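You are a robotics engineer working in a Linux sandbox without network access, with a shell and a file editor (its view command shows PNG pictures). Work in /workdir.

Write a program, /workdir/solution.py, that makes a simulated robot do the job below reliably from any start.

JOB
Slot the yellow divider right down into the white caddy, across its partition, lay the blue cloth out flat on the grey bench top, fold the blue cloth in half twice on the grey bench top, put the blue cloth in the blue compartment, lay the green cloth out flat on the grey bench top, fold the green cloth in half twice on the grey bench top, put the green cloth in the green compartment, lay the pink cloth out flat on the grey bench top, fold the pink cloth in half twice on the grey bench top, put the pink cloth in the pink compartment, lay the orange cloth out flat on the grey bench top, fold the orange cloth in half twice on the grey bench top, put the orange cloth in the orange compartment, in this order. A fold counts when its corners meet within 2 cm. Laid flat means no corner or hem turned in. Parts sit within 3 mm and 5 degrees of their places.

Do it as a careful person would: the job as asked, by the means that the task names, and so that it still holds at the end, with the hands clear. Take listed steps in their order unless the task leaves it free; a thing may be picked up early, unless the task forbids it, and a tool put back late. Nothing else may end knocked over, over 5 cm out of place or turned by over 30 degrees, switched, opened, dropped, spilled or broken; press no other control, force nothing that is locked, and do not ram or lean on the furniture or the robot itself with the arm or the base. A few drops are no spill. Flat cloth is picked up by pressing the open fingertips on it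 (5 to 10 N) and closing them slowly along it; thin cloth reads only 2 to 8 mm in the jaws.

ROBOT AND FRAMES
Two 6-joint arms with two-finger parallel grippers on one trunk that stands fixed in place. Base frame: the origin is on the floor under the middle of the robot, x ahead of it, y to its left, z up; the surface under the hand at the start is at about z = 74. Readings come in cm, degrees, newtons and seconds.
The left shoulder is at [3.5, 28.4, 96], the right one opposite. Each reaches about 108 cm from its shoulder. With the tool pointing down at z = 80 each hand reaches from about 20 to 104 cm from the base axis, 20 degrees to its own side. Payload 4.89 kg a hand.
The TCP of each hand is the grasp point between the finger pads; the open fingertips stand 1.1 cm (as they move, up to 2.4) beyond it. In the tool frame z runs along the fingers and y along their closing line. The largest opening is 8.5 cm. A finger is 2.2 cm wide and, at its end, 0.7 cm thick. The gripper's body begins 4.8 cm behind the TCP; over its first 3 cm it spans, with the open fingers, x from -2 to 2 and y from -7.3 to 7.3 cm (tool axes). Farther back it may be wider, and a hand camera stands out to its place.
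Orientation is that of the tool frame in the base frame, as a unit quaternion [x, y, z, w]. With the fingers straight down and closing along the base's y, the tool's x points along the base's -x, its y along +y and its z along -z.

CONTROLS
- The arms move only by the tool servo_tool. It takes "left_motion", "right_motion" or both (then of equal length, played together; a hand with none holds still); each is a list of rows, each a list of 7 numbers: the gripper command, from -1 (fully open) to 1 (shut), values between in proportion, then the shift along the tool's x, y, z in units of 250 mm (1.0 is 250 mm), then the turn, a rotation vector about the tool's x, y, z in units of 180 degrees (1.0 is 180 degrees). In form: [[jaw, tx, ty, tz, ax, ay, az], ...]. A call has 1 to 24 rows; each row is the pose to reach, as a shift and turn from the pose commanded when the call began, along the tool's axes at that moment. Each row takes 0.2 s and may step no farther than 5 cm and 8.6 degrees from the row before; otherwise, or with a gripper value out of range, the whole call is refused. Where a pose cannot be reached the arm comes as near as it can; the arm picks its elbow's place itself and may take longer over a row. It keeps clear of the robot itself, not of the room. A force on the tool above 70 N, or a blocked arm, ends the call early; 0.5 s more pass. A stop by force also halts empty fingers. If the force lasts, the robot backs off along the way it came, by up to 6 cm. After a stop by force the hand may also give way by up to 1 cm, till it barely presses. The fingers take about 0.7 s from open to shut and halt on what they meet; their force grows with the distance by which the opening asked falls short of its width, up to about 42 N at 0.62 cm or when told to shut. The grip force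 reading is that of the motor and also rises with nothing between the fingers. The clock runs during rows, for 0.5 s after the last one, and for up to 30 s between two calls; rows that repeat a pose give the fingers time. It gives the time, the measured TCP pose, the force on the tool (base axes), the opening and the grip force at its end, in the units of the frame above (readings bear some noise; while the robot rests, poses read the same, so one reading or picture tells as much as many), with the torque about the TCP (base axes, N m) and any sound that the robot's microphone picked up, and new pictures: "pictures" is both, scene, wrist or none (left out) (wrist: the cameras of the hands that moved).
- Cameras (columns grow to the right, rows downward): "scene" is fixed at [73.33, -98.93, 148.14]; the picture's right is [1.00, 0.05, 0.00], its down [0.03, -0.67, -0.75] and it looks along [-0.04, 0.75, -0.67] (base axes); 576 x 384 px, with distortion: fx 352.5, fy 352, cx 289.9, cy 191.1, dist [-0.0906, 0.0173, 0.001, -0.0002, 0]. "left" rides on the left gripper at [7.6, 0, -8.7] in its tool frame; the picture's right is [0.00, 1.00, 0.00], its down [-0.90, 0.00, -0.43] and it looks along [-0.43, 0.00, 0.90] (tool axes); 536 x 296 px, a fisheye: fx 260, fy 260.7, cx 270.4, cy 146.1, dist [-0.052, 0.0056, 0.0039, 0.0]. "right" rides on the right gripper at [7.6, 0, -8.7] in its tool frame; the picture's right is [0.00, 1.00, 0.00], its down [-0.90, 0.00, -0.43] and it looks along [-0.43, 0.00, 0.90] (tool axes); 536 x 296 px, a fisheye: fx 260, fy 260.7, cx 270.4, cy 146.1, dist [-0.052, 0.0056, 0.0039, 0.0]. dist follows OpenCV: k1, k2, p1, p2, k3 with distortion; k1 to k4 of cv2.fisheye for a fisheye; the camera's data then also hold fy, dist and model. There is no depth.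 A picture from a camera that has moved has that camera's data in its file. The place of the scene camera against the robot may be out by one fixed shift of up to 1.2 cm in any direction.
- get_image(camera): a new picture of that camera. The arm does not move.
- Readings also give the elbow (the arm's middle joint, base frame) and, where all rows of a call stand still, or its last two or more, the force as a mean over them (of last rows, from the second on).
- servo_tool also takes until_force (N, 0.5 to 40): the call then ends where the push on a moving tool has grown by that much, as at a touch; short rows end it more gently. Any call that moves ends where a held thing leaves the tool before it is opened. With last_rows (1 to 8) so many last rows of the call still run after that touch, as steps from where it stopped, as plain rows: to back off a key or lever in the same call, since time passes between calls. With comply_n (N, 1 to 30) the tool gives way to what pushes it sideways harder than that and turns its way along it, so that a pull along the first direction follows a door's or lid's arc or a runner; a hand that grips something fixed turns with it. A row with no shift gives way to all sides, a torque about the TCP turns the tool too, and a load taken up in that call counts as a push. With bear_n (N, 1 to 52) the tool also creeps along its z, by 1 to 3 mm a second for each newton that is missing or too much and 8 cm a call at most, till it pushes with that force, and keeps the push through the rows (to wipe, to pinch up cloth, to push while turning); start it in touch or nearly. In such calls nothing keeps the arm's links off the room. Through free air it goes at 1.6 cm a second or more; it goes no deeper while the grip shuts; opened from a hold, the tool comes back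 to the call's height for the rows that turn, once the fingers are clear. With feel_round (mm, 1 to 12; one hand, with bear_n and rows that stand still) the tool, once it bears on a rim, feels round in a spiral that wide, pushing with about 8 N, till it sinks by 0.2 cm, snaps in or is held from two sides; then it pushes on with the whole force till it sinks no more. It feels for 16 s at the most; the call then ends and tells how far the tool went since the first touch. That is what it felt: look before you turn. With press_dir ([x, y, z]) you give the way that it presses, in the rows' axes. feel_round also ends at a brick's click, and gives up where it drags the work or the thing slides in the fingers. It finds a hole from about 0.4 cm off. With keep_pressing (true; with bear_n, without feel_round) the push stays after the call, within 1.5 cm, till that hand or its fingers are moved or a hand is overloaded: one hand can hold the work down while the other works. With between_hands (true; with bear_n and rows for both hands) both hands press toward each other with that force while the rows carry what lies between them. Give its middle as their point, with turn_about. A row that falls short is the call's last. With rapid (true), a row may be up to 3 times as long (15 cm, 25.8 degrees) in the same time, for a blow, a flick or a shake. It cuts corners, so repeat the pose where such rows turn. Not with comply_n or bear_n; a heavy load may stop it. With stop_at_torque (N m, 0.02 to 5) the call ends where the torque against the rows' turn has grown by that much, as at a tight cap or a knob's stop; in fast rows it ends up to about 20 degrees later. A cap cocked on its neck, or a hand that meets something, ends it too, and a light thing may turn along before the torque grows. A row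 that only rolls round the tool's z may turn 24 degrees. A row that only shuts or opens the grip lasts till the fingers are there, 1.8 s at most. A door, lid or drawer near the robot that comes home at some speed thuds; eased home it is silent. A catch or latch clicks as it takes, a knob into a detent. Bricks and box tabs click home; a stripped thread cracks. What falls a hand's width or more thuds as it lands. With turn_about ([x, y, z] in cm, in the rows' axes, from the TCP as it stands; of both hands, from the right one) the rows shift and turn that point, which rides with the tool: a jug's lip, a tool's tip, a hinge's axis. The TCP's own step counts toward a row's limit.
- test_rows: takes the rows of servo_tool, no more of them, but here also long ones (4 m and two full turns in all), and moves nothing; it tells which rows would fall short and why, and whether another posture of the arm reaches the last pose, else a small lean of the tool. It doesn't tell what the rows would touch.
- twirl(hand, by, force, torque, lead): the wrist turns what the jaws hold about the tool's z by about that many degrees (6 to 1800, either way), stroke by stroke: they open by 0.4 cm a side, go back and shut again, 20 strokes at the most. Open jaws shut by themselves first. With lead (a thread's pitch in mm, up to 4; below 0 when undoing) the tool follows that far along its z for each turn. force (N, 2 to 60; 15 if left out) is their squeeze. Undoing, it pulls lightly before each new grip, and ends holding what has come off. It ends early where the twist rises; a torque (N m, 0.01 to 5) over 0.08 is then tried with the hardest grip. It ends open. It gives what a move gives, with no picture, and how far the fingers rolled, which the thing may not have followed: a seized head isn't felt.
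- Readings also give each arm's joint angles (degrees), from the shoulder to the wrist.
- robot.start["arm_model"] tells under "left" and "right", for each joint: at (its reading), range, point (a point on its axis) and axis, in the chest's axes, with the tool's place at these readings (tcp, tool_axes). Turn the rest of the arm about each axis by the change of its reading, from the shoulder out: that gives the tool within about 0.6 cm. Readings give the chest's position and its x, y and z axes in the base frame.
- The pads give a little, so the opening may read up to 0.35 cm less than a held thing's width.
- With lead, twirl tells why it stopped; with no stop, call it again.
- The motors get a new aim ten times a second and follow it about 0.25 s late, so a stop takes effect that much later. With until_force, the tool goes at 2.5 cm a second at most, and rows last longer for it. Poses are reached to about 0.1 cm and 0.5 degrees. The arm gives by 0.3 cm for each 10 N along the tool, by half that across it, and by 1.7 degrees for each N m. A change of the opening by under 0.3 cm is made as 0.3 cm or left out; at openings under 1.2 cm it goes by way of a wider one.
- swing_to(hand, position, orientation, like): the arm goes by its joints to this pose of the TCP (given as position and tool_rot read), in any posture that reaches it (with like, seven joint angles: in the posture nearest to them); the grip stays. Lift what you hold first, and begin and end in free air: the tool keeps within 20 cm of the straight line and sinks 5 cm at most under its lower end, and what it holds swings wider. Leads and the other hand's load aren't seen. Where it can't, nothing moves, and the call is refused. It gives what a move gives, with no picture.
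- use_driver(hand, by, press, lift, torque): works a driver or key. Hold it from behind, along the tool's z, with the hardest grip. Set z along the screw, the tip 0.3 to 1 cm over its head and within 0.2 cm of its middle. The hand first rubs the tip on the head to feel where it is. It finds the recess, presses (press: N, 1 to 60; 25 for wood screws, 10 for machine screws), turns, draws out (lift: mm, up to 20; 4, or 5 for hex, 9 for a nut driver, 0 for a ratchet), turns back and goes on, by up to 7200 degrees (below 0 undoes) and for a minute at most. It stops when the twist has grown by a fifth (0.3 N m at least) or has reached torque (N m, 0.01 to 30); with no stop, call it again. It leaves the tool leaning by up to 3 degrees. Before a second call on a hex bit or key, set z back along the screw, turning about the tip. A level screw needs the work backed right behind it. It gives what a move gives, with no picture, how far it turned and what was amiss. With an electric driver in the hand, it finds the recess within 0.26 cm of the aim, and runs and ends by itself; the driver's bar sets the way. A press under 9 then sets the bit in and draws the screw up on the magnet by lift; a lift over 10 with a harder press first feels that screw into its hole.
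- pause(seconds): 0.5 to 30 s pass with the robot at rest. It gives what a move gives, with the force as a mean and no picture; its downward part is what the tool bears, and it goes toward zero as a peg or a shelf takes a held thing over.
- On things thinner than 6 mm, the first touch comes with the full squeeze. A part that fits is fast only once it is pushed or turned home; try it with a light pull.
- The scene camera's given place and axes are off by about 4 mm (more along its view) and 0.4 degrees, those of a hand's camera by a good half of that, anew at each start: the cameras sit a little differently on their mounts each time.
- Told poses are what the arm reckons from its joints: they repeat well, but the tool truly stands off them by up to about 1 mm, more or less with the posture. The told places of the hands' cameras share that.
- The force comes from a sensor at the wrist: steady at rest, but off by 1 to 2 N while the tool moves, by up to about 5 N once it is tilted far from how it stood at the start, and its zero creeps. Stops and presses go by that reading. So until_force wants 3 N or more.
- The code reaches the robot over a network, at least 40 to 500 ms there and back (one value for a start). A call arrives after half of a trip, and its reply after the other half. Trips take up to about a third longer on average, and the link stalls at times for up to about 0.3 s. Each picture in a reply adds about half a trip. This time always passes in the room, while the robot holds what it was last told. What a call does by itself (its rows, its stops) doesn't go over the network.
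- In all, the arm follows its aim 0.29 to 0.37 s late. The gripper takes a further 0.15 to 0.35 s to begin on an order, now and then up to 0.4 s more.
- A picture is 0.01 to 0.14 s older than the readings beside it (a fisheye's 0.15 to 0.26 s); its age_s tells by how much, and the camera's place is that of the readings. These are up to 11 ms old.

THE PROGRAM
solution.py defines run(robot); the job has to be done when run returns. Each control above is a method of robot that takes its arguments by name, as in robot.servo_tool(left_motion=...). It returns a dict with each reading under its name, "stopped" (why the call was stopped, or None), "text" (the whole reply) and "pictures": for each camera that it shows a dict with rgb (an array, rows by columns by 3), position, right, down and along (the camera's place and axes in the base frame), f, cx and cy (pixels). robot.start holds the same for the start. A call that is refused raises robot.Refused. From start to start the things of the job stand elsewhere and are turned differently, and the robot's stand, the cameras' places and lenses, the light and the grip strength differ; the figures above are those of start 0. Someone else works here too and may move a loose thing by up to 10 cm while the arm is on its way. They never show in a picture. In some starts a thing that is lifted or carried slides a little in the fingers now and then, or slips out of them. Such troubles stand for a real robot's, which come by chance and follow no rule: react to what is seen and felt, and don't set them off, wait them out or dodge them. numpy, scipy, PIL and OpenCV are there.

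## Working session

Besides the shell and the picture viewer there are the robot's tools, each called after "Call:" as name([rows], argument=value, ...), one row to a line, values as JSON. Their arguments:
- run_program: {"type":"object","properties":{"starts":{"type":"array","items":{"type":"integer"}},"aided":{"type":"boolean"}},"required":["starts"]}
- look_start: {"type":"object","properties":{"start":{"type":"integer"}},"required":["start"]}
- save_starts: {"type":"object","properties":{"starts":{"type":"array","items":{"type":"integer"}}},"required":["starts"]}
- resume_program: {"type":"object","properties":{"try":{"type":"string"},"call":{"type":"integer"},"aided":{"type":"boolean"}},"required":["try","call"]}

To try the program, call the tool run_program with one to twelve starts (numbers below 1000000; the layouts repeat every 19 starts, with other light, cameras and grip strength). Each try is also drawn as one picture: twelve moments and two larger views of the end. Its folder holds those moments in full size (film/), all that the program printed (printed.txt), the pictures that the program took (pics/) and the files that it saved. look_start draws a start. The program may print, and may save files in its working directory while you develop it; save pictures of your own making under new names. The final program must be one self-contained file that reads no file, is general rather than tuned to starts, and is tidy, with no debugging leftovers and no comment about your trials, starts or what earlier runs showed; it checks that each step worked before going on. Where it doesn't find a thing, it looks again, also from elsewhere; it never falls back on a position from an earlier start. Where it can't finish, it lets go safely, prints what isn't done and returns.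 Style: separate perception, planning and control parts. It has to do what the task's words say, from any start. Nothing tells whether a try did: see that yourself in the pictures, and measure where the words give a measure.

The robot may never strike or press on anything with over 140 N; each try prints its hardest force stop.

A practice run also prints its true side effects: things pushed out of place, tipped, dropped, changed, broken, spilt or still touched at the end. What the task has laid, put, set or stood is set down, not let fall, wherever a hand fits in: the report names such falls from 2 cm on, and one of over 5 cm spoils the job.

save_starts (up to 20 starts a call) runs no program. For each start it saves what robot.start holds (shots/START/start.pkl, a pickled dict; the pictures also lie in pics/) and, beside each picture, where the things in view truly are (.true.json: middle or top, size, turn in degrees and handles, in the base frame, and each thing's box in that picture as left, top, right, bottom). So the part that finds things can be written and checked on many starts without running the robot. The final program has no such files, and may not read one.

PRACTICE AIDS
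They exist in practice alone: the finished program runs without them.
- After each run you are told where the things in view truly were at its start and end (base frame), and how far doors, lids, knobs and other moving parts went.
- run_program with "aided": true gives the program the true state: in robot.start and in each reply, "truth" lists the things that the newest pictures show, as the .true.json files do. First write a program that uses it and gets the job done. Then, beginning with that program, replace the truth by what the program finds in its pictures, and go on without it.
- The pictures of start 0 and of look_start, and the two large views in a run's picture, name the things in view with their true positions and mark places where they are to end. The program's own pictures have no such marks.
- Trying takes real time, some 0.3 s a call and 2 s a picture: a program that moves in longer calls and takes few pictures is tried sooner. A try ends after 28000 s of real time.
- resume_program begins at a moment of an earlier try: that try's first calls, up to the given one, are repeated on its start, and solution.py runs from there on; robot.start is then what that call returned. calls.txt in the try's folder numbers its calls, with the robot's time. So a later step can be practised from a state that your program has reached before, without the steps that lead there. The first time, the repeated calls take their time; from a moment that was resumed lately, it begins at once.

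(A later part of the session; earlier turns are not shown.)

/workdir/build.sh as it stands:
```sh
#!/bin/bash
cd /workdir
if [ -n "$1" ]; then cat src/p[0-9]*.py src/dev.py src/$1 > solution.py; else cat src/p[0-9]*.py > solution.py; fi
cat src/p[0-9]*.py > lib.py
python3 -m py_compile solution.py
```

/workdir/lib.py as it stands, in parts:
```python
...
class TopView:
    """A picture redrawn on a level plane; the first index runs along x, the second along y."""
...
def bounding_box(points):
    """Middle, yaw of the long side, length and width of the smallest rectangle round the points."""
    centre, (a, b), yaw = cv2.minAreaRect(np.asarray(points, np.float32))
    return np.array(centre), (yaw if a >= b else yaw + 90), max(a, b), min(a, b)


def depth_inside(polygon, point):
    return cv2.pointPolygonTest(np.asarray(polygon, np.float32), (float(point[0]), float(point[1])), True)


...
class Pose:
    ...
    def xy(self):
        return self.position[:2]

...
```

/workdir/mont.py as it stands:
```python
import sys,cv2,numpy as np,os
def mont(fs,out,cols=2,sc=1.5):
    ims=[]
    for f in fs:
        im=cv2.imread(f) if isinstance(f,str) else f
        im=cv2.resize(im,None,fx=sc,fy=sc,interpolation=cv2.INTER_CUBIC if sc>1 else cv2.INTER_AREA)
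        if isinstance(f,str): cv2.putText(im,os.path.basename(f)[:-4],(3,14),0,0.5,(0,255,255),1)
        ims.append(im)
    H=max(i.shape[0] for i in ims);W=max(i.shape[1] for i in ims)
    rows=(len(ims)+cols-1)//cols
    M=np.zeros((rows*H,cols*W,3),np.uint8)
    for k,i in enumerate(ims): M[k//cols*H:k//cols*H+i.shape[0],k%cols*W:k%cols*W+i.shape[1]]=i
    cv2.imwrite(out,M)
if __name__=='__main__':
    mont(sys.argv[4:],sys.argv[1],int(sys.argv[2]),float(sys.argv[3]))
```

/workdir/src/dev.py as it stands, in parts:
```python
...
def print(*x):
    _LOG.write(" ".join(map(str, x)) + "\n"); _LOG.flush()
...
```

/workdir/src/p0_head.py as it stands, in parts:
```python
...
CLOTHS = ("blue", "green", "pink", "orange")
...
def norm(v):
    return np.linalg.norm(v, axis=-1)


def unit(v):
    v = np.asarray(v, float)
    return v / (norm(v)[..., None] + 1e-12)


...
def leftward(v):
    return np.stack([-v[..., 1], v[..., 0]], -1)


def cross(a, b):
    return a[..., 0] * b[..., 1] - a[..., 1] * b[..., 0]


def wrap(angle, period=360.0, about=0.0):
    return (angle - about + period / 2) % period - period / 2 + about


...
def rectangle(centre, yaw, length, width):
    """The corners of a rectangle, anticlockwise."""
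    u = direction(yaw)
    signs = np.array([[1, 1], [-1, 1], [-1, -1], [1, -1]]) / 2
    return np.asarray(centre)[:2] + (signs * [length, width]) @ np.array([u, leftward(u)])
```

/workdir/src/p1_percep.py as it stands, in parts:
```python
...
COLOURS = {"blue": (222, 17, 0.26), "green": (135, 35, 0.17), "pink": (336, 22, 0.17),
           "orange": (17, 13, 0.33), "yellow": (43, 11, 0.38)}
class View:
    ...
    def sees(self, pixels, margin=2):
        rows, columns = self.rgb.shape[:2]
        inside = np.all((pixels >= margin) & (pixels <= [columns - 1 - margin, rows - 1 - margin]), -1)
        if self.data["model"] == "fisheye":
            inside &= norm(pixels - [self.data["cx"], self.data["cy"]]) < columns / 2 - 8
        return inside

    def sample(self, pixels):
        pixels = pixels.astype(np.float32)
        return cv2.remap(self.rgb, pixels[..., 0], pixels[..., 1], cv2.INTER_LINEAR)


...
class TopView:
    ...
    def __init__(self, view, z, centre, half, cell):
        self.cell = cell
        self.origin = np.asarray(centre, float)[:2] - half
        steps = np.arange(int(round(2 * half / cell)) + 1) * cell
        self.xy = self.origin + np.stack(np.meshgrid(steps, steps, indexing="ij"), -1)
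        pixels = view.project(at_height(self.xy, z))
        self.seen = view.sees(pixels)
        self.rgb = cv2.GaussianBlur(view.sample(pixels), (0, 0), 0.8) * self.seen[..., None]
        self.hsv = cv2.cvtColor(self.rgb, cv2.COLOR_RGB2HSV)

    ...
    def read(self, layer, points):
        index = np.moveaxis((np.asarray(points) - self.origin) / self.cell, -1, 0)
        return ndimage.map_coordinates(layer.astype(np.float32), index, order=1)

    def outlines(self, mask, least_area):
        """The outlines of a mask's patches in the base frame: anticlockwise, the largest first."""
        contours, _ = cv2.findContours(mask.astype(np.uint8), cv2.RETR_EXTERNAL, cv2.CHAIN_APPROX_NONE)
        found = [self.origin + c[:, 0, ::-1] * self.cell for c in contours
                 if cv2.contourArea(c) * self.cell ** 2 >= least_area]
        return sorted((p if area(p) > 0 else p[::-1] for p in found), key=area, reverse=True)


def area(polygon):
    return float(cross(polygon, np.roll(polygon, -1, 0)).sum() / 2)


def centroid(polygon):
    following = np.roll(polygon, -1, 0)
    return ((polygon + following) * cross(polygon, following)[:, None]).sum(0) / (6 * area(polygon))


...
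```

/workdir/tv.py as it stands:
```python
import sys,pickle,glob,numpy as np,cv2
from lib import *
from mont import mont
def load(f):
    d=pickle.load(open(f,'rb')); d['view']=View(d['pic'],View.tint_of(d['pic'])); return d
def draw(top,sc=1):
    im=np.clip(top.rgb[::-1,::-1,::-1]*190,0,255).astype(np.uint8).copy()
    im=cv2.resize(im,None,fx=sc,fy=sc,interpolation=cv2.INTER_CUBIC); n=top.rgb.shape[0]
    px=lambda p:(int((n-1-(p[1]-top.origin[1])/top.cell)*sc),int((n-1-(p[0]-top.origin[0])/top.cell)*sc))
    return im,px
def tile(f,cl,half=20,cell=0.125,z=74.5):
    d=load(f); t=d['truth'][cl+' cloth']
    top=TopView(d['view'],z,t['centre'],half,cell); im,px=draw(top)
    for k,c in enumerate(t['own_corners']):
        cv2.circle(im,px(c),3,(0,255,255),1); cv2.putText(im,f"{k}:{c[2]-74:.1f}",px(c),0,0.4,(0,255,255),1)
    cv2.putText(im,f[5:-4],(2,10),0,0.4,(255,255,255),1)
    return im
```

```bash
cd /workdir && cat > t1.py <<'E'
from tv import *
T=[]
for d in sorted(glob.glob('runs/006_start*'))[:4]:
    fs=sorted(glob.glob(d+'/v*.pkl'))[-6:-4]
    for f in fs:
        x=load(f); top=TopView(x['view'],74,(62,0),60,0.3); im,px=draw(top); cv2.putText(im,f[5:-4],(2,10),0,0.4,(255,255,255),1); T.append(im)
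mont(T,'v/a.png',4,1)
E
python3 t1.py
```

```text
(no output)
```

View /workdir/v/a.png

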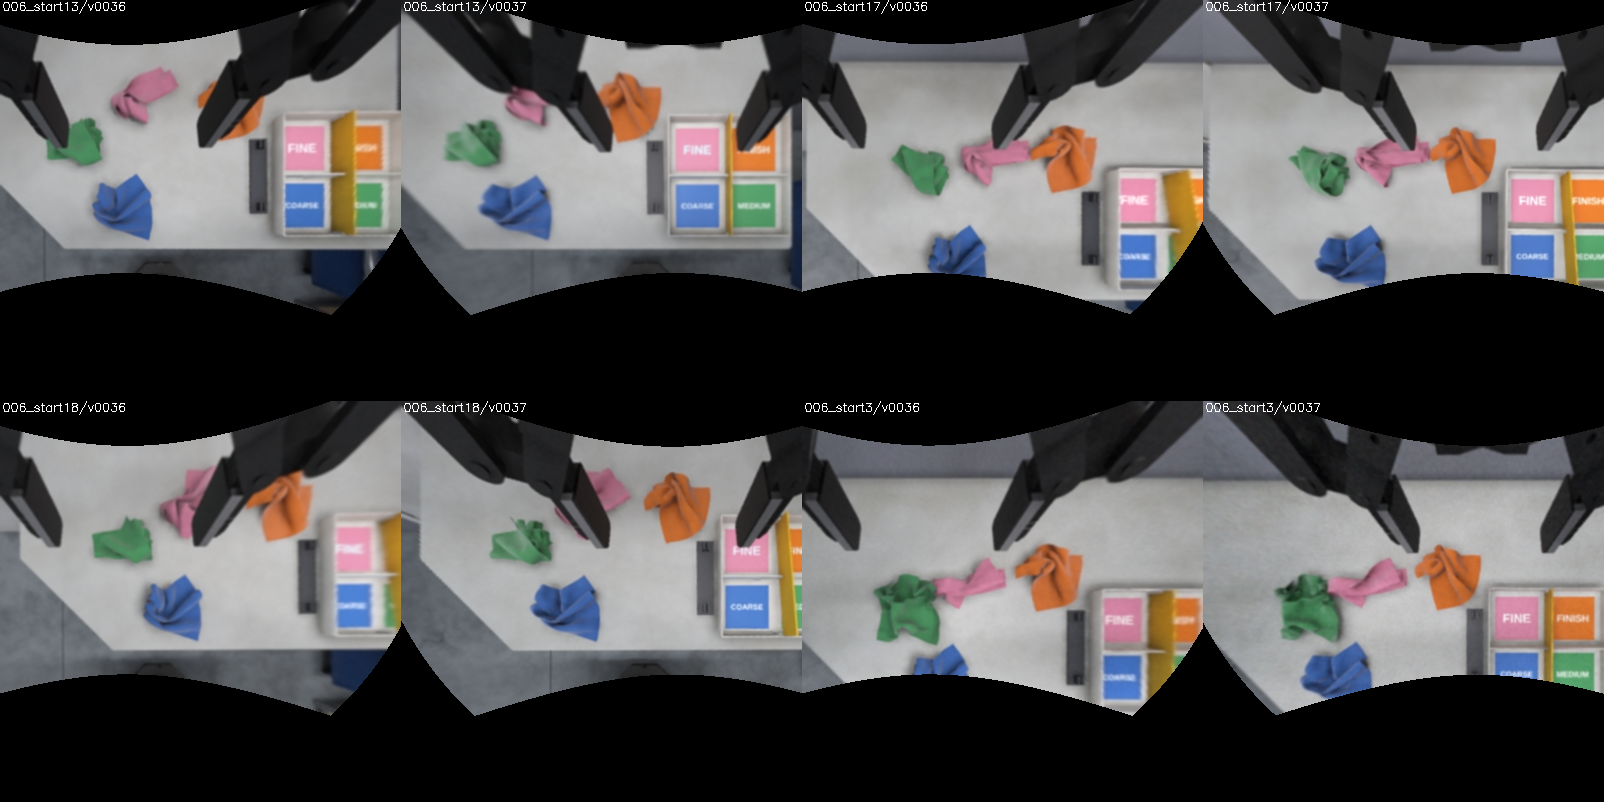

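```bash
cd /workdir && python3 - <<'E'
import re
s=open('src/p1_percep.py').read()
s=s.replace('''    def sample(self, pixels):''','''    def behind_fingers(self, pixels):
        """Which pixels of a hand's camera the wide open fingers cover."""
        u, v = np.moveaxis((pixels - [self.data["cx"], self.data["cy"]]) / self.data["f"], -1, 0)
        covered = (v > 0.5) | (v > 0.09) & (abs(u) > 0.25) & (abs(u) < 0.35 + 2.2 * v)
        return covered & (self.data["model"] == "fisheye")

    def sample(self, pixels):''')
s=s.replace('''        self.seen = view.sees(pixels)
        self.rgb = cv2.GaussianBlur(view.sample(pixels), (0, 0), 0.8) * self.seen[..., None]
''','''        self.seen = view.sees(pixels) & ~view.behind_fingers(pixels)
        self.rgb = cv2.GaussianBlur(view.sample(pixels), (0, 0), 0.8) * view.sees(pixels)[..., None]
''')
open('src/p1_percep.py','w').write(s)
E
./build.sh; cat > t1.py <<'E'
from tv import *
T=[]
for d in sorted(glob.glob('runs/006_start*')):
    fs=sorted(glob.glob(d+'/v*.pkl'))[-5:-4]
    for f in fs:
        x=load(f); v=x['view']; im=np.clip(v.rgb[...,::-1]*190,0,255).astype(np.uint8)
        px=np.stack(np.meshgrid(np.arange(536),np.arange(296)),-1)
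        m=v.sees(px)&~v.behind_fingers(px); im[~m,2]=255; T.append(im); print(v.data['f'],v.data['cx'],v.data['cy'])
mont(T,'v/a.png',3,1)
E
python3 t1.py
```

```text
260.0 270.4 146.1
260.0 270.4 146.1
260.0 270.4 146.1
260.0 270.4 146.1
260.0 270.4 146.1
260.0 270.4 146.1
```

View /workdir/v/a.png

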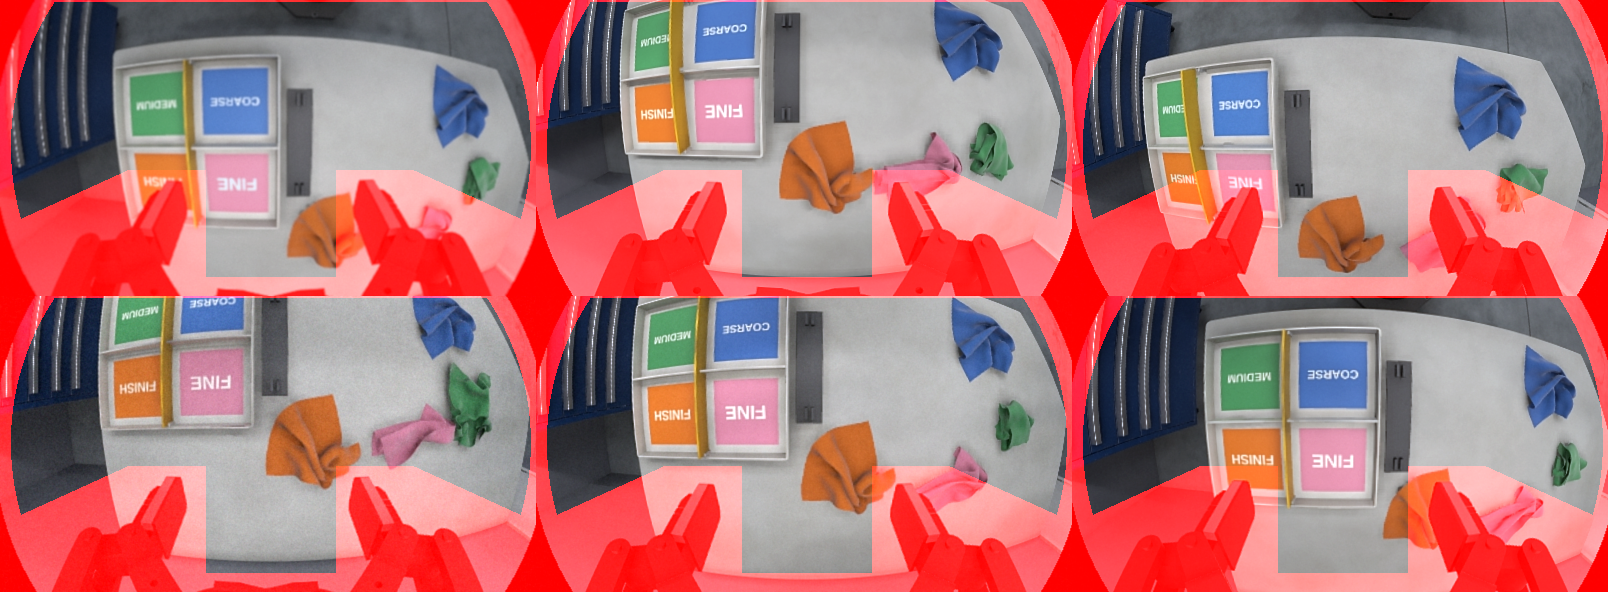

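```bash
cd /workdir && sed -i 's/(v > 0.09) \& (abs(u) > 0.25) \& (abs(u) < 0.35 + 2.2 \* v)/(v > 0.11) \& (abs(u) > 0.28) \& (abs(u) < 0.25 + 1.8 * v)/' src/p1_percep.py && mv src/p3_control.py src/p5_control.py && mv src/p2_plan.py src/p3_plan.py && sed -i 's/^DIVIDER_SIZE = .*/&\nCLOTH_SIDE = 25.5/' src/p0_head.py && cat > src/p2_cloth.py <<'E'
# ---- the cloths and the room on the bench ----------------------------------------------

@dataclass
class Corner:
    """A corner of a cloth's outline."""
    tip: np.ndarray
    ahead: np.ndarray  # the way its side runs, anticlockwise round the cloth
    behind: np.ndarray  # the way its other side runs
    straight: tuple  # how far each of these two sides runs straight
    place: float  # how far along the outline it lies
    promise: float  # how much it looks like one of the cloth's own four corners, lying flat


class Cloth:
    """A cloth's outline as seen from above."""

    STEP = 0.2

    def __init__(self, outline, top):
        self.top = top
        outline = ndimage.gaussian_filter1d(outline, 1.5, axis=0, mode="wrap")
        run = np.r_[0, np.cumsum(norm(np.roll(outline, -1, 0) - outline))]
        self.perimeter = run[-1]
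        places = np.arange(0, self.perimeter, self.STEP)
        self.outline = np.stack([np.interp(places, run[:-1], c, period=self.perimeter) for c in outline.T], -1)
        self.area = area(self.outline)
        self.middle = centroid(self.outline)
        outward = -leftward(unit(np.roll(self.outline, -2, 0) - np.roll(self.outline, 2, 0)))
        self.whole = bool(top.read(top.seen, self.outline + 0.5 * outward).min() > 0.5)
        self.bench_light = top.read(top.hsv[..., 2], self.outline + 0.7 * outward)

    def stretch_of(self, index, start, end):
        """The indices of the outline between two distances from one of its points."""
        return (index + np.round(np.linspace(start, end, int(abs(end - start) / self.STEP) + 1) / self.STEP)
                ).astype(int) % len(self.outline)

    def corners(self):
        reach = int(1.6 / self.STEP)
        ahead = np.roll(self.outline, -reach, 0) - self.outline
        before = self.outline - np.roll(self.outline, reach, 0)
        bend = np.degrees(np.arctan2(cross(before, ahead), (before * ahead).sum(1)))
        peaks = (bend > 30) & (bend == ndimage.maximum_filter1d(bend, 2 * reach + 1, mode="wrap"))
        return [self.corner_at(index) for index in np.flatnonzero(peaks)]

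    def corner_at(self, index):
        lines, straight, roughness = [], [], 0.0
        for sense in (1, -1):
            near = self.outline[self.stretch_of(index, 0.8 * sense, 3.8 * sense)]
            point, way = fit_line(near)
            lines.append((point, way))
            roughness = max(roughness, cross(way, near - point).std())
            far = self.outline[self.stretch_of(index, 0.8 * sense, CLOTH_SIDE * sense)] - point
            astray = abs(cross(way, far)) > 0.25 + 0.08 * (far @ way)
            straight.append(0.8 + self.STEP * np.argmax(np.r_[astray, True]))
        (_, ahead), (_, behind) = lines
        angle = np.degrees(np.arctan2(cross(ahead, behind), ahead @ behind)) % 360
        tip = crossing(*lines) if 60 < angle < 135 else self.outline[index]
        blunt = norm(tip - self.outline[index])
        shadow = 1 - self.bench_light[self.stretch_of(index, -3, 3)].mean() / np.percentile(self.bench_light, 90)
        doubt = (((angle - 90) / 14) ** 2 + (roughness / 0.11) ** 2 + (max(blunt - 0.4, 0) / 0.7) ** 2
                 + (max(shadow - 0.03, 0) / 0.08) ** 2 + (3 / min(straight)) ** 2)
        return Corner(tip if blunt < 1.2 else self.outline[index], ahead, behind, tuple(straight),
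                      index * self.STEP, float(1 / (1 + doubt / 3) ** 2))


def fit_line(points):
    """A point on the line through the points, and the way that they run along it."""
    middle = points.mean(0)
    way = np.linalg.svd(points - middle, full_matrices=False)[2][0]
    return middle, way if way @ (points[-1] - points[0]) >= 0 else -way


def crossing(first, second):
    (p, u), (q, v) = first, second
    return p + u * cross(q - p, v) / cross(u, v)


def find_cloth(view, colour, z, near, ignore=None):
    """The cloth of a colour near a place, or None. What lies in the polygon 'ignore' is left out."""
    top = TopView(view, z, near, 30, 0.12)
    wanted = ~top.filled(ignore) if ignore is not None else True
    core = top.mask(colour) & wanted & (top.hsv[..., 2] > 0.45)
    rough = top.outlines(core, 25)
    if not rough:
        return None
    patch = top.filled(rough[0])
    hue, saturation = COLOURS[colour][0], np.median(top.hsv[..., 1][patch & core])
    mask = (abs(wrap(top.hsv[..., 0] - hue)) < COLOURS[colour][1] + 4) & (top.hsv[..., 1] > 0.5 * saturation)
    mask &= ndimage.binary_dilation(patch, iterations=12) & wanted
    return Cloth(top.outlines(ndimage.binary_closing(mask | patch & ndimage.binary_erosion(patch, iterations=4),
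                                                     iterations=2), 0)[0], top)


E
python3 - <<'E'
s=open('/workdir/src/p1_percep.py').read()
s=s.replace('''    def outlines(self, mask, least_area):''','''    def filled(self, polygon):
        points = np.round((polygon - self.origin) / self.cell).astype(np.int32)[:, ::-1]
        return cv2.fillPoly(np.zeros(self.seen.shape, np.uint8), [points.copy()], 1) > 0

    def outlines(self, mask, least_area):''')
open('/workdir/src/p1_percep.py','w').write(s)
E
./build.sh; cat >> tv.py <<'E'
CAD=lambda t: rectangle(t['white cloth caddy']['centre'],0,35,35) if 'white cloth caddy' in t else None
def ctile(f,cl,half=16,cell=0.12,d=None,label=None):
    d=d or load(f); t=d['truth'][cl+' cloth']
    c=find_cloth(d['view'],cl,74.15,t['centre'],CAD(d['truth']))
    top=TopView(d['view'],74.15,c.middle if c else t['centre'],half,cell); im,px=draw(top)
    for k,p in enumerate(t['own_corners']):
        cv2.circle(im,px(p),4,(0,255,255) if p[2]<74.9 else (255,255,0),1)
    if c:
        for p in c.outline[::3]: cv2.circle(im,px(p),0,(0,0,0),1)
        for k in c.corners():
            if k.promise>0.03:
                for w in (k.ahead,k.behind): cv2.line(im,px(k.tip),px(k.tip+2.5*w),(0,0,255),1)
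                cv2.putText(im,f"{k.promise*100:.0f}",px(k.tip),0,0.45,(0,0,200),1)
    cv2.putText(im,label or f[5:-4]+('' if c and c.whole else ' CUT'),(2,10),0,0.4,(0,0,0),1)
    return im
E
cat > t1.py <<'E'
from tv import *
T=[]
for k,cl in enumerate(CLOTHS):
  for d in sorted(glob.glob('runs/006_start*')):
    T.append(ctile(sorted(glob.glob(d+'/v*.pkl'))[-4+k],cl))
mont(T,'v/a.png',6,1.15)
E
time python3 t1.py
```

```text
real	0m2.980s
user	0m2.994s
sys	0m0.227s
```

View /workdir/v/a.png

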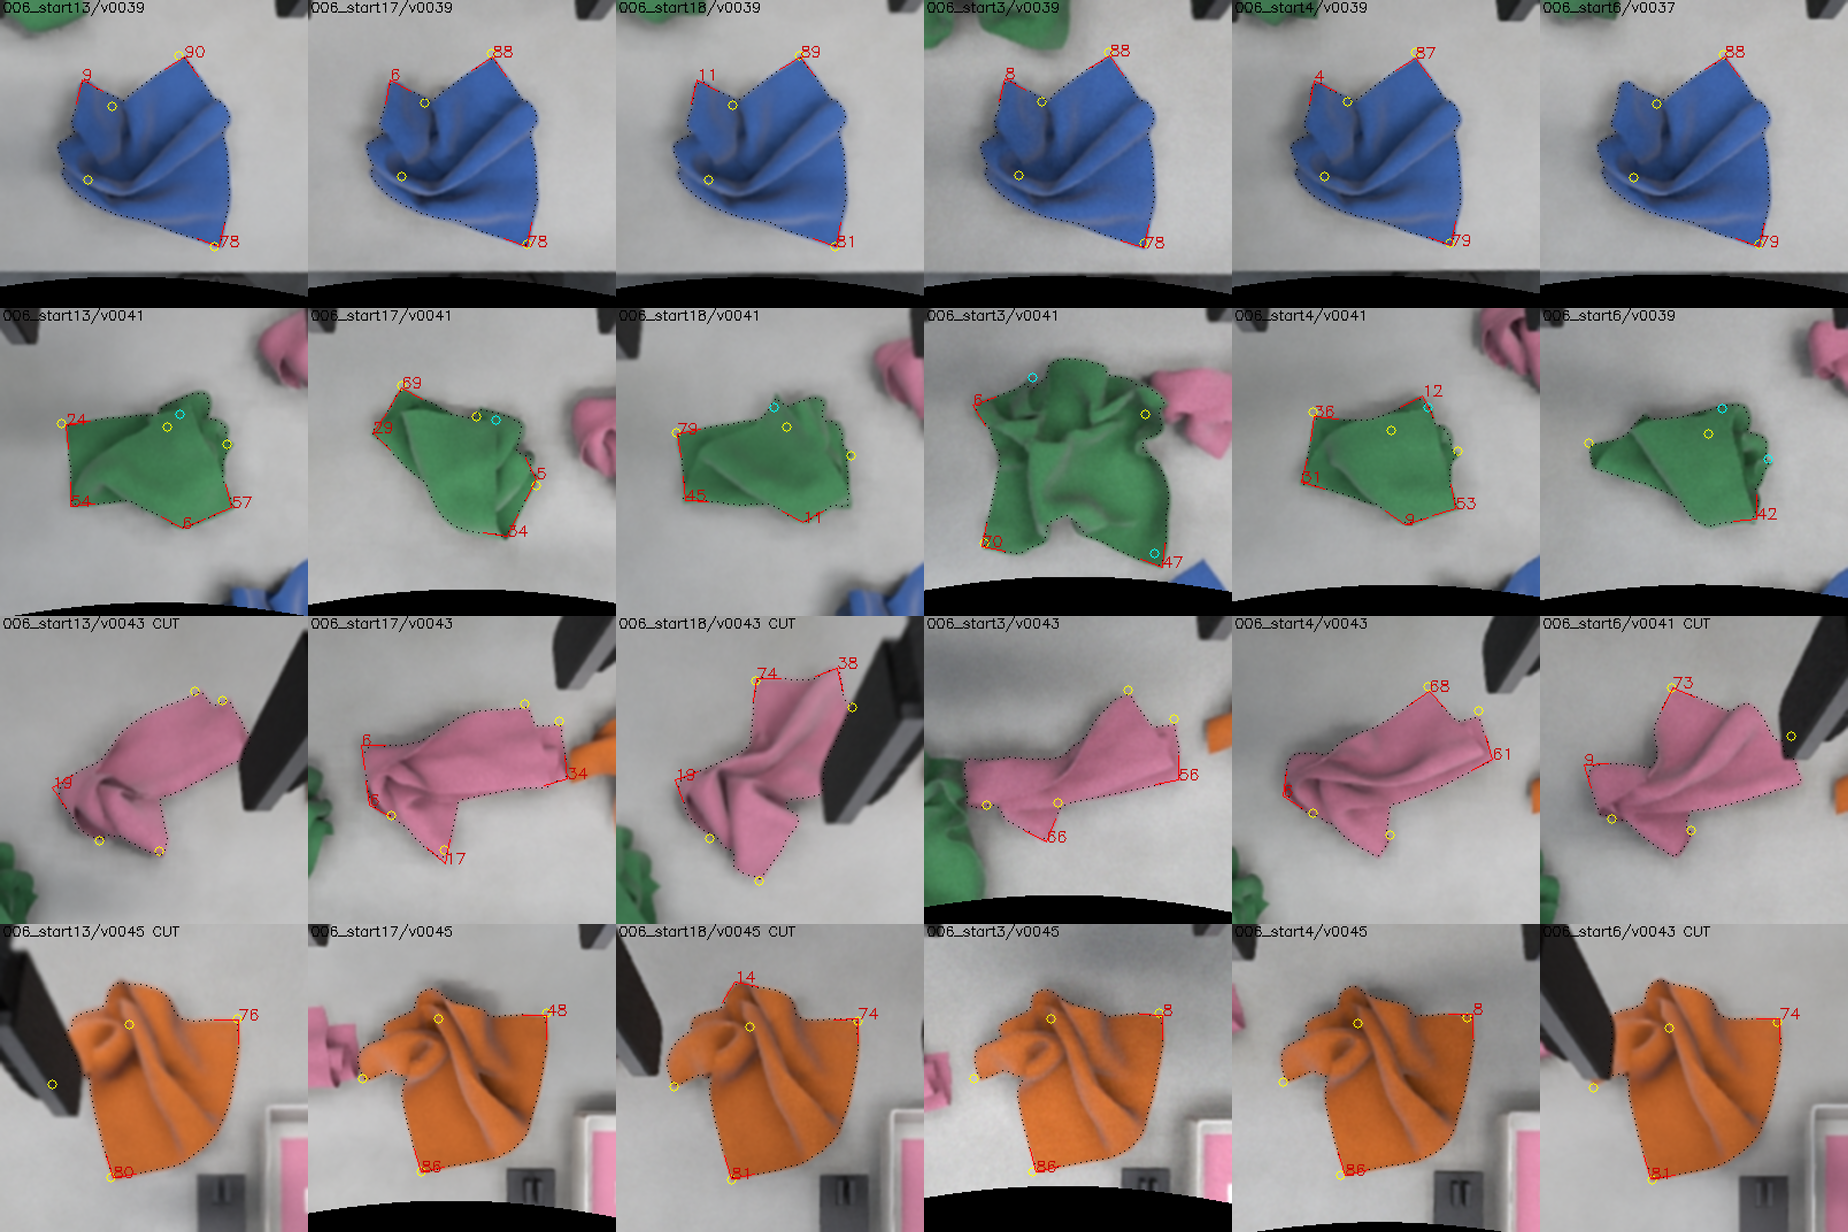

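```bash
cd /workdir && grep -n "until_force" src/e6.py src/e7.py; grep -h "left the tool" runs/0*/log.txt | head -3 | cut -c1-400; grep -h ">>" runs/007_start0/log.txt | head -5 | cut -c1-400; grep -B3 "TROUBLE" runs/010_start[1235]/log.txt | cut -c1-300; python3 - <<'E'
import pickle,json,numpy as np
for s in range(19):
    d=json.load(open(f'/workdir/shots/{s}/pics/000_scene.true.json'))['things']
    d+=json.load(open(f'/workdir/shots/{s}/pics/000_left.true.json'))['things']+json.load(open(f'/workdir/shots/{s}/pics/000_right.true.json'))['things']
    t={x['name']:x for x in d}; c=np.array(t['white cloth caddy']['centre'][:2])-[64,-42]
    print(s,c.round(1),*[(n[0],(np.array(t[n+' cloth']['centre'][:2])-c).round(0)) for n in('green','pink') if n+' cloth' in t])
E
```

```text
src/e6.py:34:        st = arms.move(both(x0 - 4 * d, 25.5, 25), step=0.2, until_force=3, pictures="both"); show(name)
  #42 400s t=148.1  | r [56.72, 2.74, 81.59] F[-0.2, 0.2, 0.2] w4.44 g0.1 >> ['stopped in row 2 (right hand): the held thing left the tool; the commanded pose is now the measured one']
  #10 100s t=29.8 relay>lay | l [46.87, 17.29, 85.85] F[0.5, -0.1, -0.7] w0.23 g38.9 | r [50.87, -0.62, 85.98] F[0.5, 1.2, 0.3] w0.0 g30.9 >> ['stopped in row 3 (right hand): the held thing left the tool; the commanded pose is now the measured one']
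  #10 116s t=35.0 relay>lay | l [45.31, 12.99, 88.99] F[0.4, 0.0, -0.1] w0.2 g44.3 | r [46.7, -7.42, 88.87] F[1.2, -0.5, -0.8] w0.0 g35.0 >> ['stopped in row 4 (right hand): the held thing left the tool; the commanded pose is now the measured one']
  #9 70s t=31.8 lay_blue | l [41.48, 13.13, 101.95] F[0.3, -2.9, -0.3] w0.2 g41.8 | r [41.55, -7.53, 101.96] F[-0.3, 2.2, -0.1] w0.2 g41.9 >> ["stopped in row 9 (right hand): the force on the tool changed by as much as was asked; the commanded pose now lies on the row's line, as far along as the tool got"]
runs/010_start1/log.txt-  #27 234s t=80.8 one>drape>pinch | l [61.22, 9.16, 79.37] F[-0.4, 0.0, -0.6] w0.43 g3.6 | r [52.0, 9.65, 79.46] F[-0.3, 0.9, 0.3] w0.55 g4.8
runs/010_start1/log.txt-PINCH [0.43, 0.55]
runs/010_start1/log.txt-  #28 249s t=83.7 one>drape>chain | l [61.81, 21.37, 87.94] F[-3.8, 0.5, -0.7] w0.43 g5.3 | r [52.86, 23.93, 87.95] F[2.4, -0.1, 0.6] w0.55 g5.7
runs/010_start1/log.txt:VAR TROUBLE a hand fell short of its goal
--
runs/010_start2/log.txt-PINCH [0.51, 0.35]
runs/010_start2/log.txt-  #72 590s t=212.5 one>drape>chain | l [64.55, 9.07, 82.91] F[-0.1, 0.9, -0.2] w0.51 g4.8 | r [55.38, 7.69, 82.88] F[0.4, -0.3, 0.6] w0.35 g26.6
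runs/010_start2/log.txt-  #73 606s t=214.9 one>drape>chain | l [65.88, -1.21, 78.89] F[-1.2, -0.6, -0.1] w0.51 g4.6 | r [57.12, -4.27, 77.98] F[0.7, 2.2, 0.2] w0.35 g27.7
runs/010_start2/log.txt:VAR TROUBLE a hand fell short of its goal
--
runs/010_start3/log.txt-  #70 663s t=225.4 one>drape>pinch | l [55.93, 3.73, 79.31] F[0.2, 0.0, -0.2] w0.4 g4.6 | r [46.88, 4.98, 79.51] F[-0.1, 0.5, -0.1] w0.45 g6.7
runs/010_start3/log.txt-PINCH [0.4, 0.45]
runs/010_start3/log.txt-  #71 679s t=228.9 one>drape>chain | l [57.84, 16.66, 88.51] F[-0.6, 0.0, -0.4] w0.4 g4.8 | r [48.85, 19.27, 88.35] F[0.6, 0.6, 0.4] w0.45 g7.1
runs/010_start3/log.txt:VAR TROUBLE a hand fell short of its goal
--
runs/010_start5/log.txt-PINCH [0.77, 0.38]
runs/010_start5/log.txt-  #72 608s t=230.6 one>drape>chain | l [64.85, 9.64, 83.88] F[0.1, -0.6, -1.0] w0.77 g14.1 | r [55.76, 7.65, 83.94] F[0.2, 1.0, -0.5] w0.38 g6.3
runs/010_start5/log.txt-  #73 622s t=233.3 one>drape>chain | l [67.04, -0.5, 79.42] F[0.5, -2.1, 0.3] w0.8 g15.3 | r [58.26, -3.6, 79.0] F[1.1, 6.3, 2.6] w0.35 g5.9
runs/010_start5/log.txt:VAR TROUBLE a hand fell short of its goal
0 [0. 0.] ('g', array([74., 31.])) ('p', array([87., 14.]))
1 [0. 5.] ('g', array([74., 31.])) ('p', array([90., 13.]))
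2 [-5.  0.] ('g', array([74., 31.])) ('p', array([88., 11.]))
3 [-15.   0.] ('g', array([76., 28.])) ('p', array([82., 11.]))
4 [-10.   0.] ('g', array([74., 31.])) ('p', array([88., 13.]))
5 [-5.  0.] ('g', array([74., 31.])) ('p', array([87., 13.]))
6 [ 0. 10.] ('g', array([75., 32.])) ('p', array([87., 13.]))
7 [5. 0.] ('g', array([74., 32.])) ('p', array([84., 10.]))
8 [0. 5.] ('g', array([80., 28.])) ('p', array([85.,  8.]))
9 [-10.   5.] ('g', array([74., 32.])) ('p', array([87., 12.]))
10 [0. 0.] ('g', array([80., 28.])) ('p', array([84.,  9.]))
11 [ 0. -5.] ('g', array([74., 32.])) ('p', array([85., 13.]))
12 [-10.   0.] ('g', array([80., 36.])) ('p', array([87., 14.]))
13 [5. 5.] ('g', array([74., 31.])) ('p', array([87., 14.]))
14 [5. 5.] ('g', array([82., 31.])) ('p', array([84.,  9.]))
15 [-5.  0.] ('g', array([74., 32.])) ('p', array([88., 14.]))
16 [-10.   5.] ('g', array([80., 30.])) ('p', array([81., 12.]))
17 [-10.  -5.] ('g', array([81., 28.])) ('p', array([85.,  9.]))
18 [  5. -10.] ('g', array([74., 31.])) ('p', array([86., 13.]))
```

```bash
cd /workdir && python3 - <<'E'
s=open('src/p2_cloth.py').read()
s=s.replace('''        self.bench_light = top.read(top.hsv[..., 2], self.outline + 0.7 * outward)
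''','''        beside, beyond = (top.read(top.hsv[..., 2], self.outline + gap * outward) for gap in (0.7, 2.0))
        self.shadow = np.clip(1 - beside / (beyond + 1e-6), 0, 0.3)
''')
s=s.replace('''        shadow = 1 - self.bench_light[self.stretch_of(index, -3, 3)].mean() / np.percentile(self.bench_light, 90)
''','''        shadow = self.shadow[self.stretch_of(index, -4, 4)].mean()
''').replace("(max(shadow - 0.03, 0) / 0.08)","(max(shadow - 0.01, 0) / 0.04)")
s=s.replace('''

def fit_line(points):''','''
    def frame(self):
        """The corners, anticlockwise, of the four straight sides that fit the outline best."""
        box = rectangle(*bounding_box(self.outline))
        sides = []
        for a, b in zip(box, np.roll(box, -1, 0)):
            point, way = a, unit(b - a)
            share = (self.outline - a) @ way / norm(b - a)
            for tolerance in (1.2, 0.5, 0.3):
                near = (abs(cross(way, self.outline - point)) < tolerance) & (abs(share - 0.5) < 0.4)
                if near.sum() * self.STEP > 0.3 * norm(b - a):
                    point, way = fit_line(self.outline[near][np.argsort(share[near])])
            sides.append((point, way))
        return np.array([crossing(sides[k - 1], sides[k]) for k in range(4)])

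    def dents(self, frame):
        """Points along a frame, and how far the cloth falls short of each."""
        shares = np.linspace(0, 1, 12, endpoint=False)[:, None]
        points = np.vstack([a + shares * (b - a) for a, b in zip(frame, np.roll(frame, -1, 0))])
        return points, np.array([-depth_inside(self.outline, point) for point in points])

    def misfit(self, length, width):
        """How far the outline is from a rectangle of this size: the worst side's length and the deepest dent."""
        frame = self.frame()
        sides = norm(np.roll(frame, -1, 0) - frame)
        return float(abs(sides - [length, width] * 2).max()), float(abs(self.dents(frame)[1]).max())


def fit_line(points):''')
s+='''class BenchMap:
    """What covers the bench, kept up to date from the pictures."""

    CENTRE, HALF, CELL = (65.0, 0.0), 70, 0.5
    BLOCKED, BARE = -2, -1

    def __init__(self):
        steps = np.arange(int(2 * self.HALF / self.CELL) + 1) * self.CELL - self.HALF
        self.xy = self.CENTRE + np.stack(np.meshgrid(steps, steps, indexing="ij"), -1)
        self.cover = np.full(self.xy.shape[:2], self.BLOCKED)

    def update(self, view, bench_z, caddy_outline):
        top = TopView(view, bench_z, self.CENTRE, self.HALF, self.CELL)
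        seen = top.seen & (norm(self.xy - view.position[:2]) < view.position[2] - bench_z)
        cover = np.where((top.hsv[..., 1] < 0.14) & (top.hsv[..., 2] > 0.68), self.BARE, self.BLOCKED)
        for index, colour in enumerate(CLOTHS):
            cloth = ndimage.binary_opening(top.mask(colour) & (top.hsv[..., 2] > 0.45), iterations=2)
            cover[ndimage.binary_fill_holes(ndimage.binary_dilation(cloth, iterations=2))] = index
        cover[top.filled(caddy_outline)] = self.BLOCKED
        self.cover[seen] = cover[seen]

    def place_of(self, colour):
        patches, count = ndimage.label(self.cover == CLOTHS.index(colour))
        sizes = np.bincount(patches.ravel())[1:] * self.CELL ** 2
        return self.xy[patches == 1 + np.argmax(sizes)].mean(0) if count and sizes.max() > 30 else None

    def forget(self, colour):
        self.cover[self.cover == CLOTHS.index(colour)] = self.BARE

    def hindrance(self, colour):
        """How much each cell is in this cloth's way: other cloths less so than hard things and the bench's end."""
        other_cloth = (self.cover >= 0) & (self.cover != CLOTHS.index(colour))
        return np.float32(other_cloth + 2.0 * ndimage.binary_opening(self.cover == self.BLOCKED, iterations=2))


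'''
open('src/p2_cloth.py','w').write(s)
E
./build.sh; cat > t2.py <<'E'
from tv import *
for f in sorted(glob.glob('runs/010_start*/v*.pkl')+glob.glob('runs/009_start*/v*.pkl')):
    d=load(f)
    for cl in ('blue','orange'):
        t=d['truth'].get(cl+' cloth')
        if not t or norm(np.array(t['centre'][:2])-d['view'].position[:2])>12 or d['cam']=='right': continue
        c=find_cloth(d['view'],cl,74.15 if t['lies_open']>.7 else 74.5 if t['lies_open']>.4 else 74.8,t['centre'],CAD(d['truth']))
        if not c: continue
        fr=c.frame(); o=np.array(t['own_corners']); D=norm(o[:,None,:2]-o[:,:2])
        print(f[5:],cl,t['lies_open'],c.whole,round(c.area),norm(np.roll(fr,-1,0)-fr).round(1),c.dents(fr)[1][::12].round(1),abs(c.dents(fr)[1]).max().round(1),'true',D[[0,1,2,3,0,1],[1,2,3,0,2,3]].round(1))
E
python3 t2.py | sort -k3,3n; python3 t1.py
```

```text
009_start4/v0061.pkl orange 0.22 True 140 [13.1 10.9 13.1 11.9] [0.5 2.4 0.4 0.6] 2.4 true [7.2 4.3 4.2 1.  5.2 6.6]
009_start0/v0063.pkl orange 0.25 False 163 [16.3 11.9 12.5 15.6] [3.2 0.9 0.4 2.8] 3.2 true [ 5.   4.7 14.8 10.5  9.5 11.1]
009_start3/v0026.pkl blue 0.25 False 154 [16.8 12.7 15.7 13.6] [2.3 0.4 3.4 7.1] 7.1 true [15.7 10.7  1.6  7.6  6.8  9.1]
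009_start4/v0025.pkl blue 0.25 True 156 [14.  12.4 12.3 11.8] [0.9 1.1 0.  0. ] 1.1 true [2.5 0.  2.9 2.2 2.5 2.9]
009_start2/v0064.pkl orange 0.26 False 166 [17.4 11.6 16.2 12.7] [3.1 0.5 2.3 5. ] 5.0 true [ 1.5 10.3 14.4  6.9 11.8  6.8]
010_start0/v0033.pkl blue 0.26 True 159 [12.3 12.  13.3 13. ] [0.  0.2 0.2 1. ] 1.0 true [1.6 1.1 2.3 0.6 2.7 1.3]
010_start4/v0077.pkl orange 0.26 True 163 [13.2 12.8 12.6 12.6] [ 0.4  0.2  0.1 -0. ] 0.5 true [2.6 2.  0.6 1.8 2.  2.5]
009_start0/v0027.pkl blue 0.27 True 161 [13.1 12.2 12.5 13.1] [0.8 0.1 0.2 0.2] 0.8 true [0.5 1.3 2.2 1.2 1.8 1.1]
009_start0/v0054.pkl blue 0.27 True 75 [12.9  6.9 13.1  4.9] [0.9 0.2 0.  0. ] 0.9 true [0.5 1.3 2.7 1.8 1.7 1.7]
009_start0/v0063.pkl blue 0.27 True 92 [13.3 12.6 11.7 12.8] [0.9 0.2 0.4 7.9] 7.9 true [0.5 1.4 2.7 1.9 1.8 1.7]
009_start5/v0027.pkl blue 0.27 True 170 [14.2 12.8 12.4 13.3] [1.4 0.3 0.3 0.3] 1.4 true [1.  1.3 1.3 1.7 2.3 0.9]
010_start3/v0033.pkl blue 0.27 False 168 [13.4 13.6 13.  12. ] [0.5 0.8 0.1 0.1] 0.8 true [1.  1.1 0.4 1.  1.3 1.1]
010_start5/v0034.pkl blue 0.27 True 166 [13.2 13.1 12.7 12.7] [0.7 0.2 0.3 0.2] 0.7 true [1.6 0.5 1.  0.7 1.5 0.9]
009_start2/v0026.pkl blue 0.28 True 173 [12.1 12.6 15.  13.7] [0.3 0.3 0.4 1.9] 1.9 true [1.1 2.3 3.1 1.2 3.3 1.4]
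009_start3/v0061.pkl orange 0.28 True 179 [13.5 12.9 13.9 13.7] [-0.1  0.7  0.1  1.6] 1.6 true [5.1 6.7 2.7 1.1 3.7 5.6]
009_start6/v0026.pkl blue 0.28 True 175 [13.4 12.9 13.5 13.5] [0.4 0.2 0.5 1.3] 1.3 true [0.5 1.4 1.5 2.9 1.5 2.6]
010_start2/v0034.pkl blue 0.28 False 168 [13.8 12.  12.6 13.9] [1.5 0.  0.3 0.4] 1.5 true [2.5 0.4 1.9 1.4 2.9 1.6]
010_start4/v0033.pkl blue 0.28 True 169 [14.4 12.5 12.6 13.1] [1.7 0.2 0.4 0.6] 1.7 true [0.7 1.9 0.3 2.7 2.5 2.2]
009_start4/v0052.pkl orange 0.48 False 294 [26.1 10.9 25.1 12. ] [ 1.   0.2 -0.   0.1] 1.0 true [25.5  2.6 24.2  3.3 27.  22.6]
009_start2/v0017.pkl blue 0.49 False 318 [25.3 12.6 25.5 12.5] [0.3 0.4 0.2 0.1] 0.4 true [25.6  0.3 25.2  0.4 25.6 25.2]
009_start0/v0054.pkl orange 0.5 True 309 [25.6 12.8 24.7 12.2] [ 0.5  1.9 -0.2 -0.1] 1.9 true [25.1  1.3 24.6  0.9 23.9 25.9]
009_start5/v0018.pkl blue 0.5 True 325 [25.6 12.7 25.7 12.7] [0.2 0.2 0.1 0.2] 0.2 true [25.3  1.2 25.4  0.5 25.9 24.8]
010_start1/v0024.pkl blue 0.5 False 308 [24.2 12.7 24.7 12.5] [0.1 0.2 0.1 0.1] 0.2 true [25.5  0.4 25.3  0.3 25.6 25.2]
009_start0/v0018.pkl blue 0.51 True 312 [25.1 12.4 25.4 12.3] [0.3 0.1 0.1 0.2] 0.3 true [25.4  0.5 25.6  0.4 25.8 25.1]
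009_start2/v0055.pkl orange 0.51 False 324 [25.6 12.7 25.3 12.8] [0.3 0.7 0.1 0. ] 0.7 true [25.3  0.8 25.5  0.8 26.1 24.7]
009_start3/v0017.pkl blue 0.51 True 330 [25.8 12.9 26.  12.7] [0.3 0.4 0.1 0.2] 0.4 true [25.6  0.4 25.3  0.5 25.8 25.1]
010_start0/v0024.pkl blue 0.51 False 314 [25.  12.5 25.2 12.6] [0.1 0.1 0.2 0.2] 0.2 true [25.5  0.4 25.5  0.3 25.7 25.2]
010_start2/v0024.pkl blue 0.51 False 299 [24.4 12.5 23.  12.8] [0.1 0.1 0.1 0.2] 0.2 true [25.5  0.5 25.4  0.3 25.7 25.2]
010_start2/v0068.pkl orange 0.51 False 326 [25.6 12.8 25.4 12.8] [0.2 0.6 0.1 0.1] 0.6 true [25.6  0.6 25.7  0.4 26.  25.2]
010_start3/v0024.pkl blue 0.51 False 308 [24.9 12.8 23.1 13. ] [0.4 0.1 0.2 0.1] 0.4 true [25.4  1.4 25.2  0.3 25.5 25.1]
010_start4/v0024.pkl blue 0.51 False 312 [24.8 12.5 24.9 12.6] [0.2 0.1 0.2 0. ] 0.2 true [25.4  0.4 25.5  0.3 25.8 25.1]
010_start4/v0067.pkl orange 0.51 False 322 [25.5 12.7 25.2 12.7] [0.2 0.5 0.1 0. ] 0.5 true [25.4  0.6 25.5  0.6 26.  25. ]
010_start5/v0024.pkl blue 0.51 False 321 [25.8 12.7 24.7 12.7] [0.3 0.2 0.1 0.1] 0.3 true [25.5  0.7 25.6  0.5 26.  25. ]
009_start4/v0016.pkl blue 0.52 False 318 [25.2 12.4 25.5 12.8] [0.2 0.4 0.1 0. ] 0.4 true [25.2  1.  25.6  0.6 25.8 25. ]
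010_start5/v0068.pkl orange 0.52 False 326 [25.6 12.1 25.5 13.3] [ 0.2 -0.   0.1  0.4] 0.4 true [25.4  0.4 25.6  2.1 25.8 25.2]
009_start3/v0052.pkl orange 0.53 True 340 [25.7 14.2 25.9 12.2] [ 0.5  0.6  0.2 -0.2] 0.6 true [25.5  3.1 25.   0.4 24.6 25.9]
009_start6/v0017.pkl blue 0.53 False 336 [27.1 12.1 25.7 14. ] [ 2.4  0.2 -0.1  0.2] 2.4 true [25.5  1.9 25.2  2.8 27.4 23.4]
010_start3/v0067.pkl orange 0.55 False 337 [24.6 13.1 25.6 14.5] [ 1.3  1.1  0.1 -0.2] 1.3 true [25.4  3.1 25.3  4.  28.4 22.2]
009_start4/v0044.pkl orange 0.89 True 568 [25.2 22.7 24.9 22.6] [-0.   0.7  0.1 -0.1] 0.7 true [25.6 21.1 23.2 21.5 33.3 31.5]
010_start5/v0059.pkl orange 0.9 False 584 [25.6 22.8 25.3 22.9] [-0.   0.4 -0.  -0.2] 0.4 true [25.7 20.5 25.  21.4 33.1 32.6]
009_start0/v0046.pkl orange 0.92 True 601 [25.6 24.8 24.  24.5] [0.2 0.4 0.9 0.9] 1.1 true [25.1 20.7 24.4 25.7 33.2 34.5]
010_start3/v0058.pkl orange 0.92 False 582 [26.1 25.9 25.6 24.6] [0.4 0.3 4.1 2.3] 4.1 true [25.6 25.3 25.3 20.5 36.1 32.2]
009_start3/v0044.pkl orange 0.93 True 617 [25.1 22.6 25.9 26.1] [0.8 0.7 0.8 0.2] 0.8 true [25.3 20.6 25.1 25.4 34.4 33.7]
009_start6/v0009.pkl blue 0.97 True 641 [25.8 25.5 25.1 25.2] [0.1 0.4 0.1 0.8] 0.8 true [25.6 24.8 24.6 23.7 35.9 33.8]
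009_start0/v0010.pkl blue 0.98 True 639 [25.2 25.  25.5 25.4] [-0.   0.5  0.   0.1] 0.5 true [25.5 24.7 25.5 25.2 36.1 35.3]
009_start4/v0008.pkl blue 0.98 False 627 [24.9 25.2 25.4 24.9] [0.2 0.6 0.6 0.2] 0.6 true [25.3 24.1 25.3 24.9 36.  34.4]
009_start2/v0009.pkl blue 0.99 False 639 [25.4 25.2 25.4 25.2] [0.1 0.1 0.5 0.5] 0.5 true [25.5 25.  24.9 25.3 35.9 35.4]
009_start2/v0047.pkl orange 0.99 True 641 [25.5 25.2 25.3 25.2] [0.2 0.  0.6 0.1] 0.6 true [25.5 24.7 25.2 25.  36.2 34.9]
009_start3/v0009.pkl blue 0.99 False 659 [25.9 25.5 25.6 25.8] [0.5 0.5 0.  0.2] 0.5 true [25.3 24.9 25.3 25.  36.  35.1]
009_start5/v0010.pkl blue 0.99 False 649 [25.6 25.5 25.4 25.4] [0.1 0.1 0.4 0.5] 0.5 true [25.6 24.8 25.5 25.4 36.3 35.4]
010_start1/v0015.pkl blue 0.99 False 635 [25.5 24.6 25.5 25. ] [0.4 0.4 0.  0. ] 0.6 true [25.4 25.  25.4 25.2 36.1 35.4]
010_start4/v0015.pkl blue 0.99 False 640 [25.2 24.7 25.9 25.3] [0.3 0.3 0.  0.2] 0.4 true [25.5 25.  25.5 25.4 36.2 35.5]
010_start4/v0058.pkl orange 0.99 False 635 [25.4 25.1 25.1 25.2] [ 0.2 -0.   0.4  0.2] 0.4 true [25.6 25.3 25.  25.6 36.3 35.4]
010_start0/v0015.pkl blue 1.0 False 644 [25.3 25.3 25.1 25.7] [0.1 0.3 0.3 0.1] 0.3 true [25.6 25.1 25.4 25.5 36.3 35.5]
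010_start2/v0015.pkl blue 1.0 False 623 [26.1 25.9 25.3 25.6] [2.6 0.3 0.2 0.3] 2.6 true [25.4 25.1 25.6 25.6 36.1 35.7]
010_start2/v0059.pkl orange 1.0 False 649 [25.4 25.4 25.5 25.7] [-0.   0.6  0.3  0. ] 0.6 true [25.6 24.8 25.7 25.5 36.3 35.6]
010_start3/v0015.pkl blue 1.0 False 628 [26.3 25.5 25.8 26.2] [0.3 0.2 0.3 3.2] 3.2 true [25.4 25.2 25.7 25.2 36.2 35.6]
010_start5/v0015.pkl blue 1.0 False 646 [26.  25.4 24.5 25.7] [ 0.3  0.3  0.3 -0. ] 0.3 true [25.5 25.  25.7 25.5 36.3 35.6]
```

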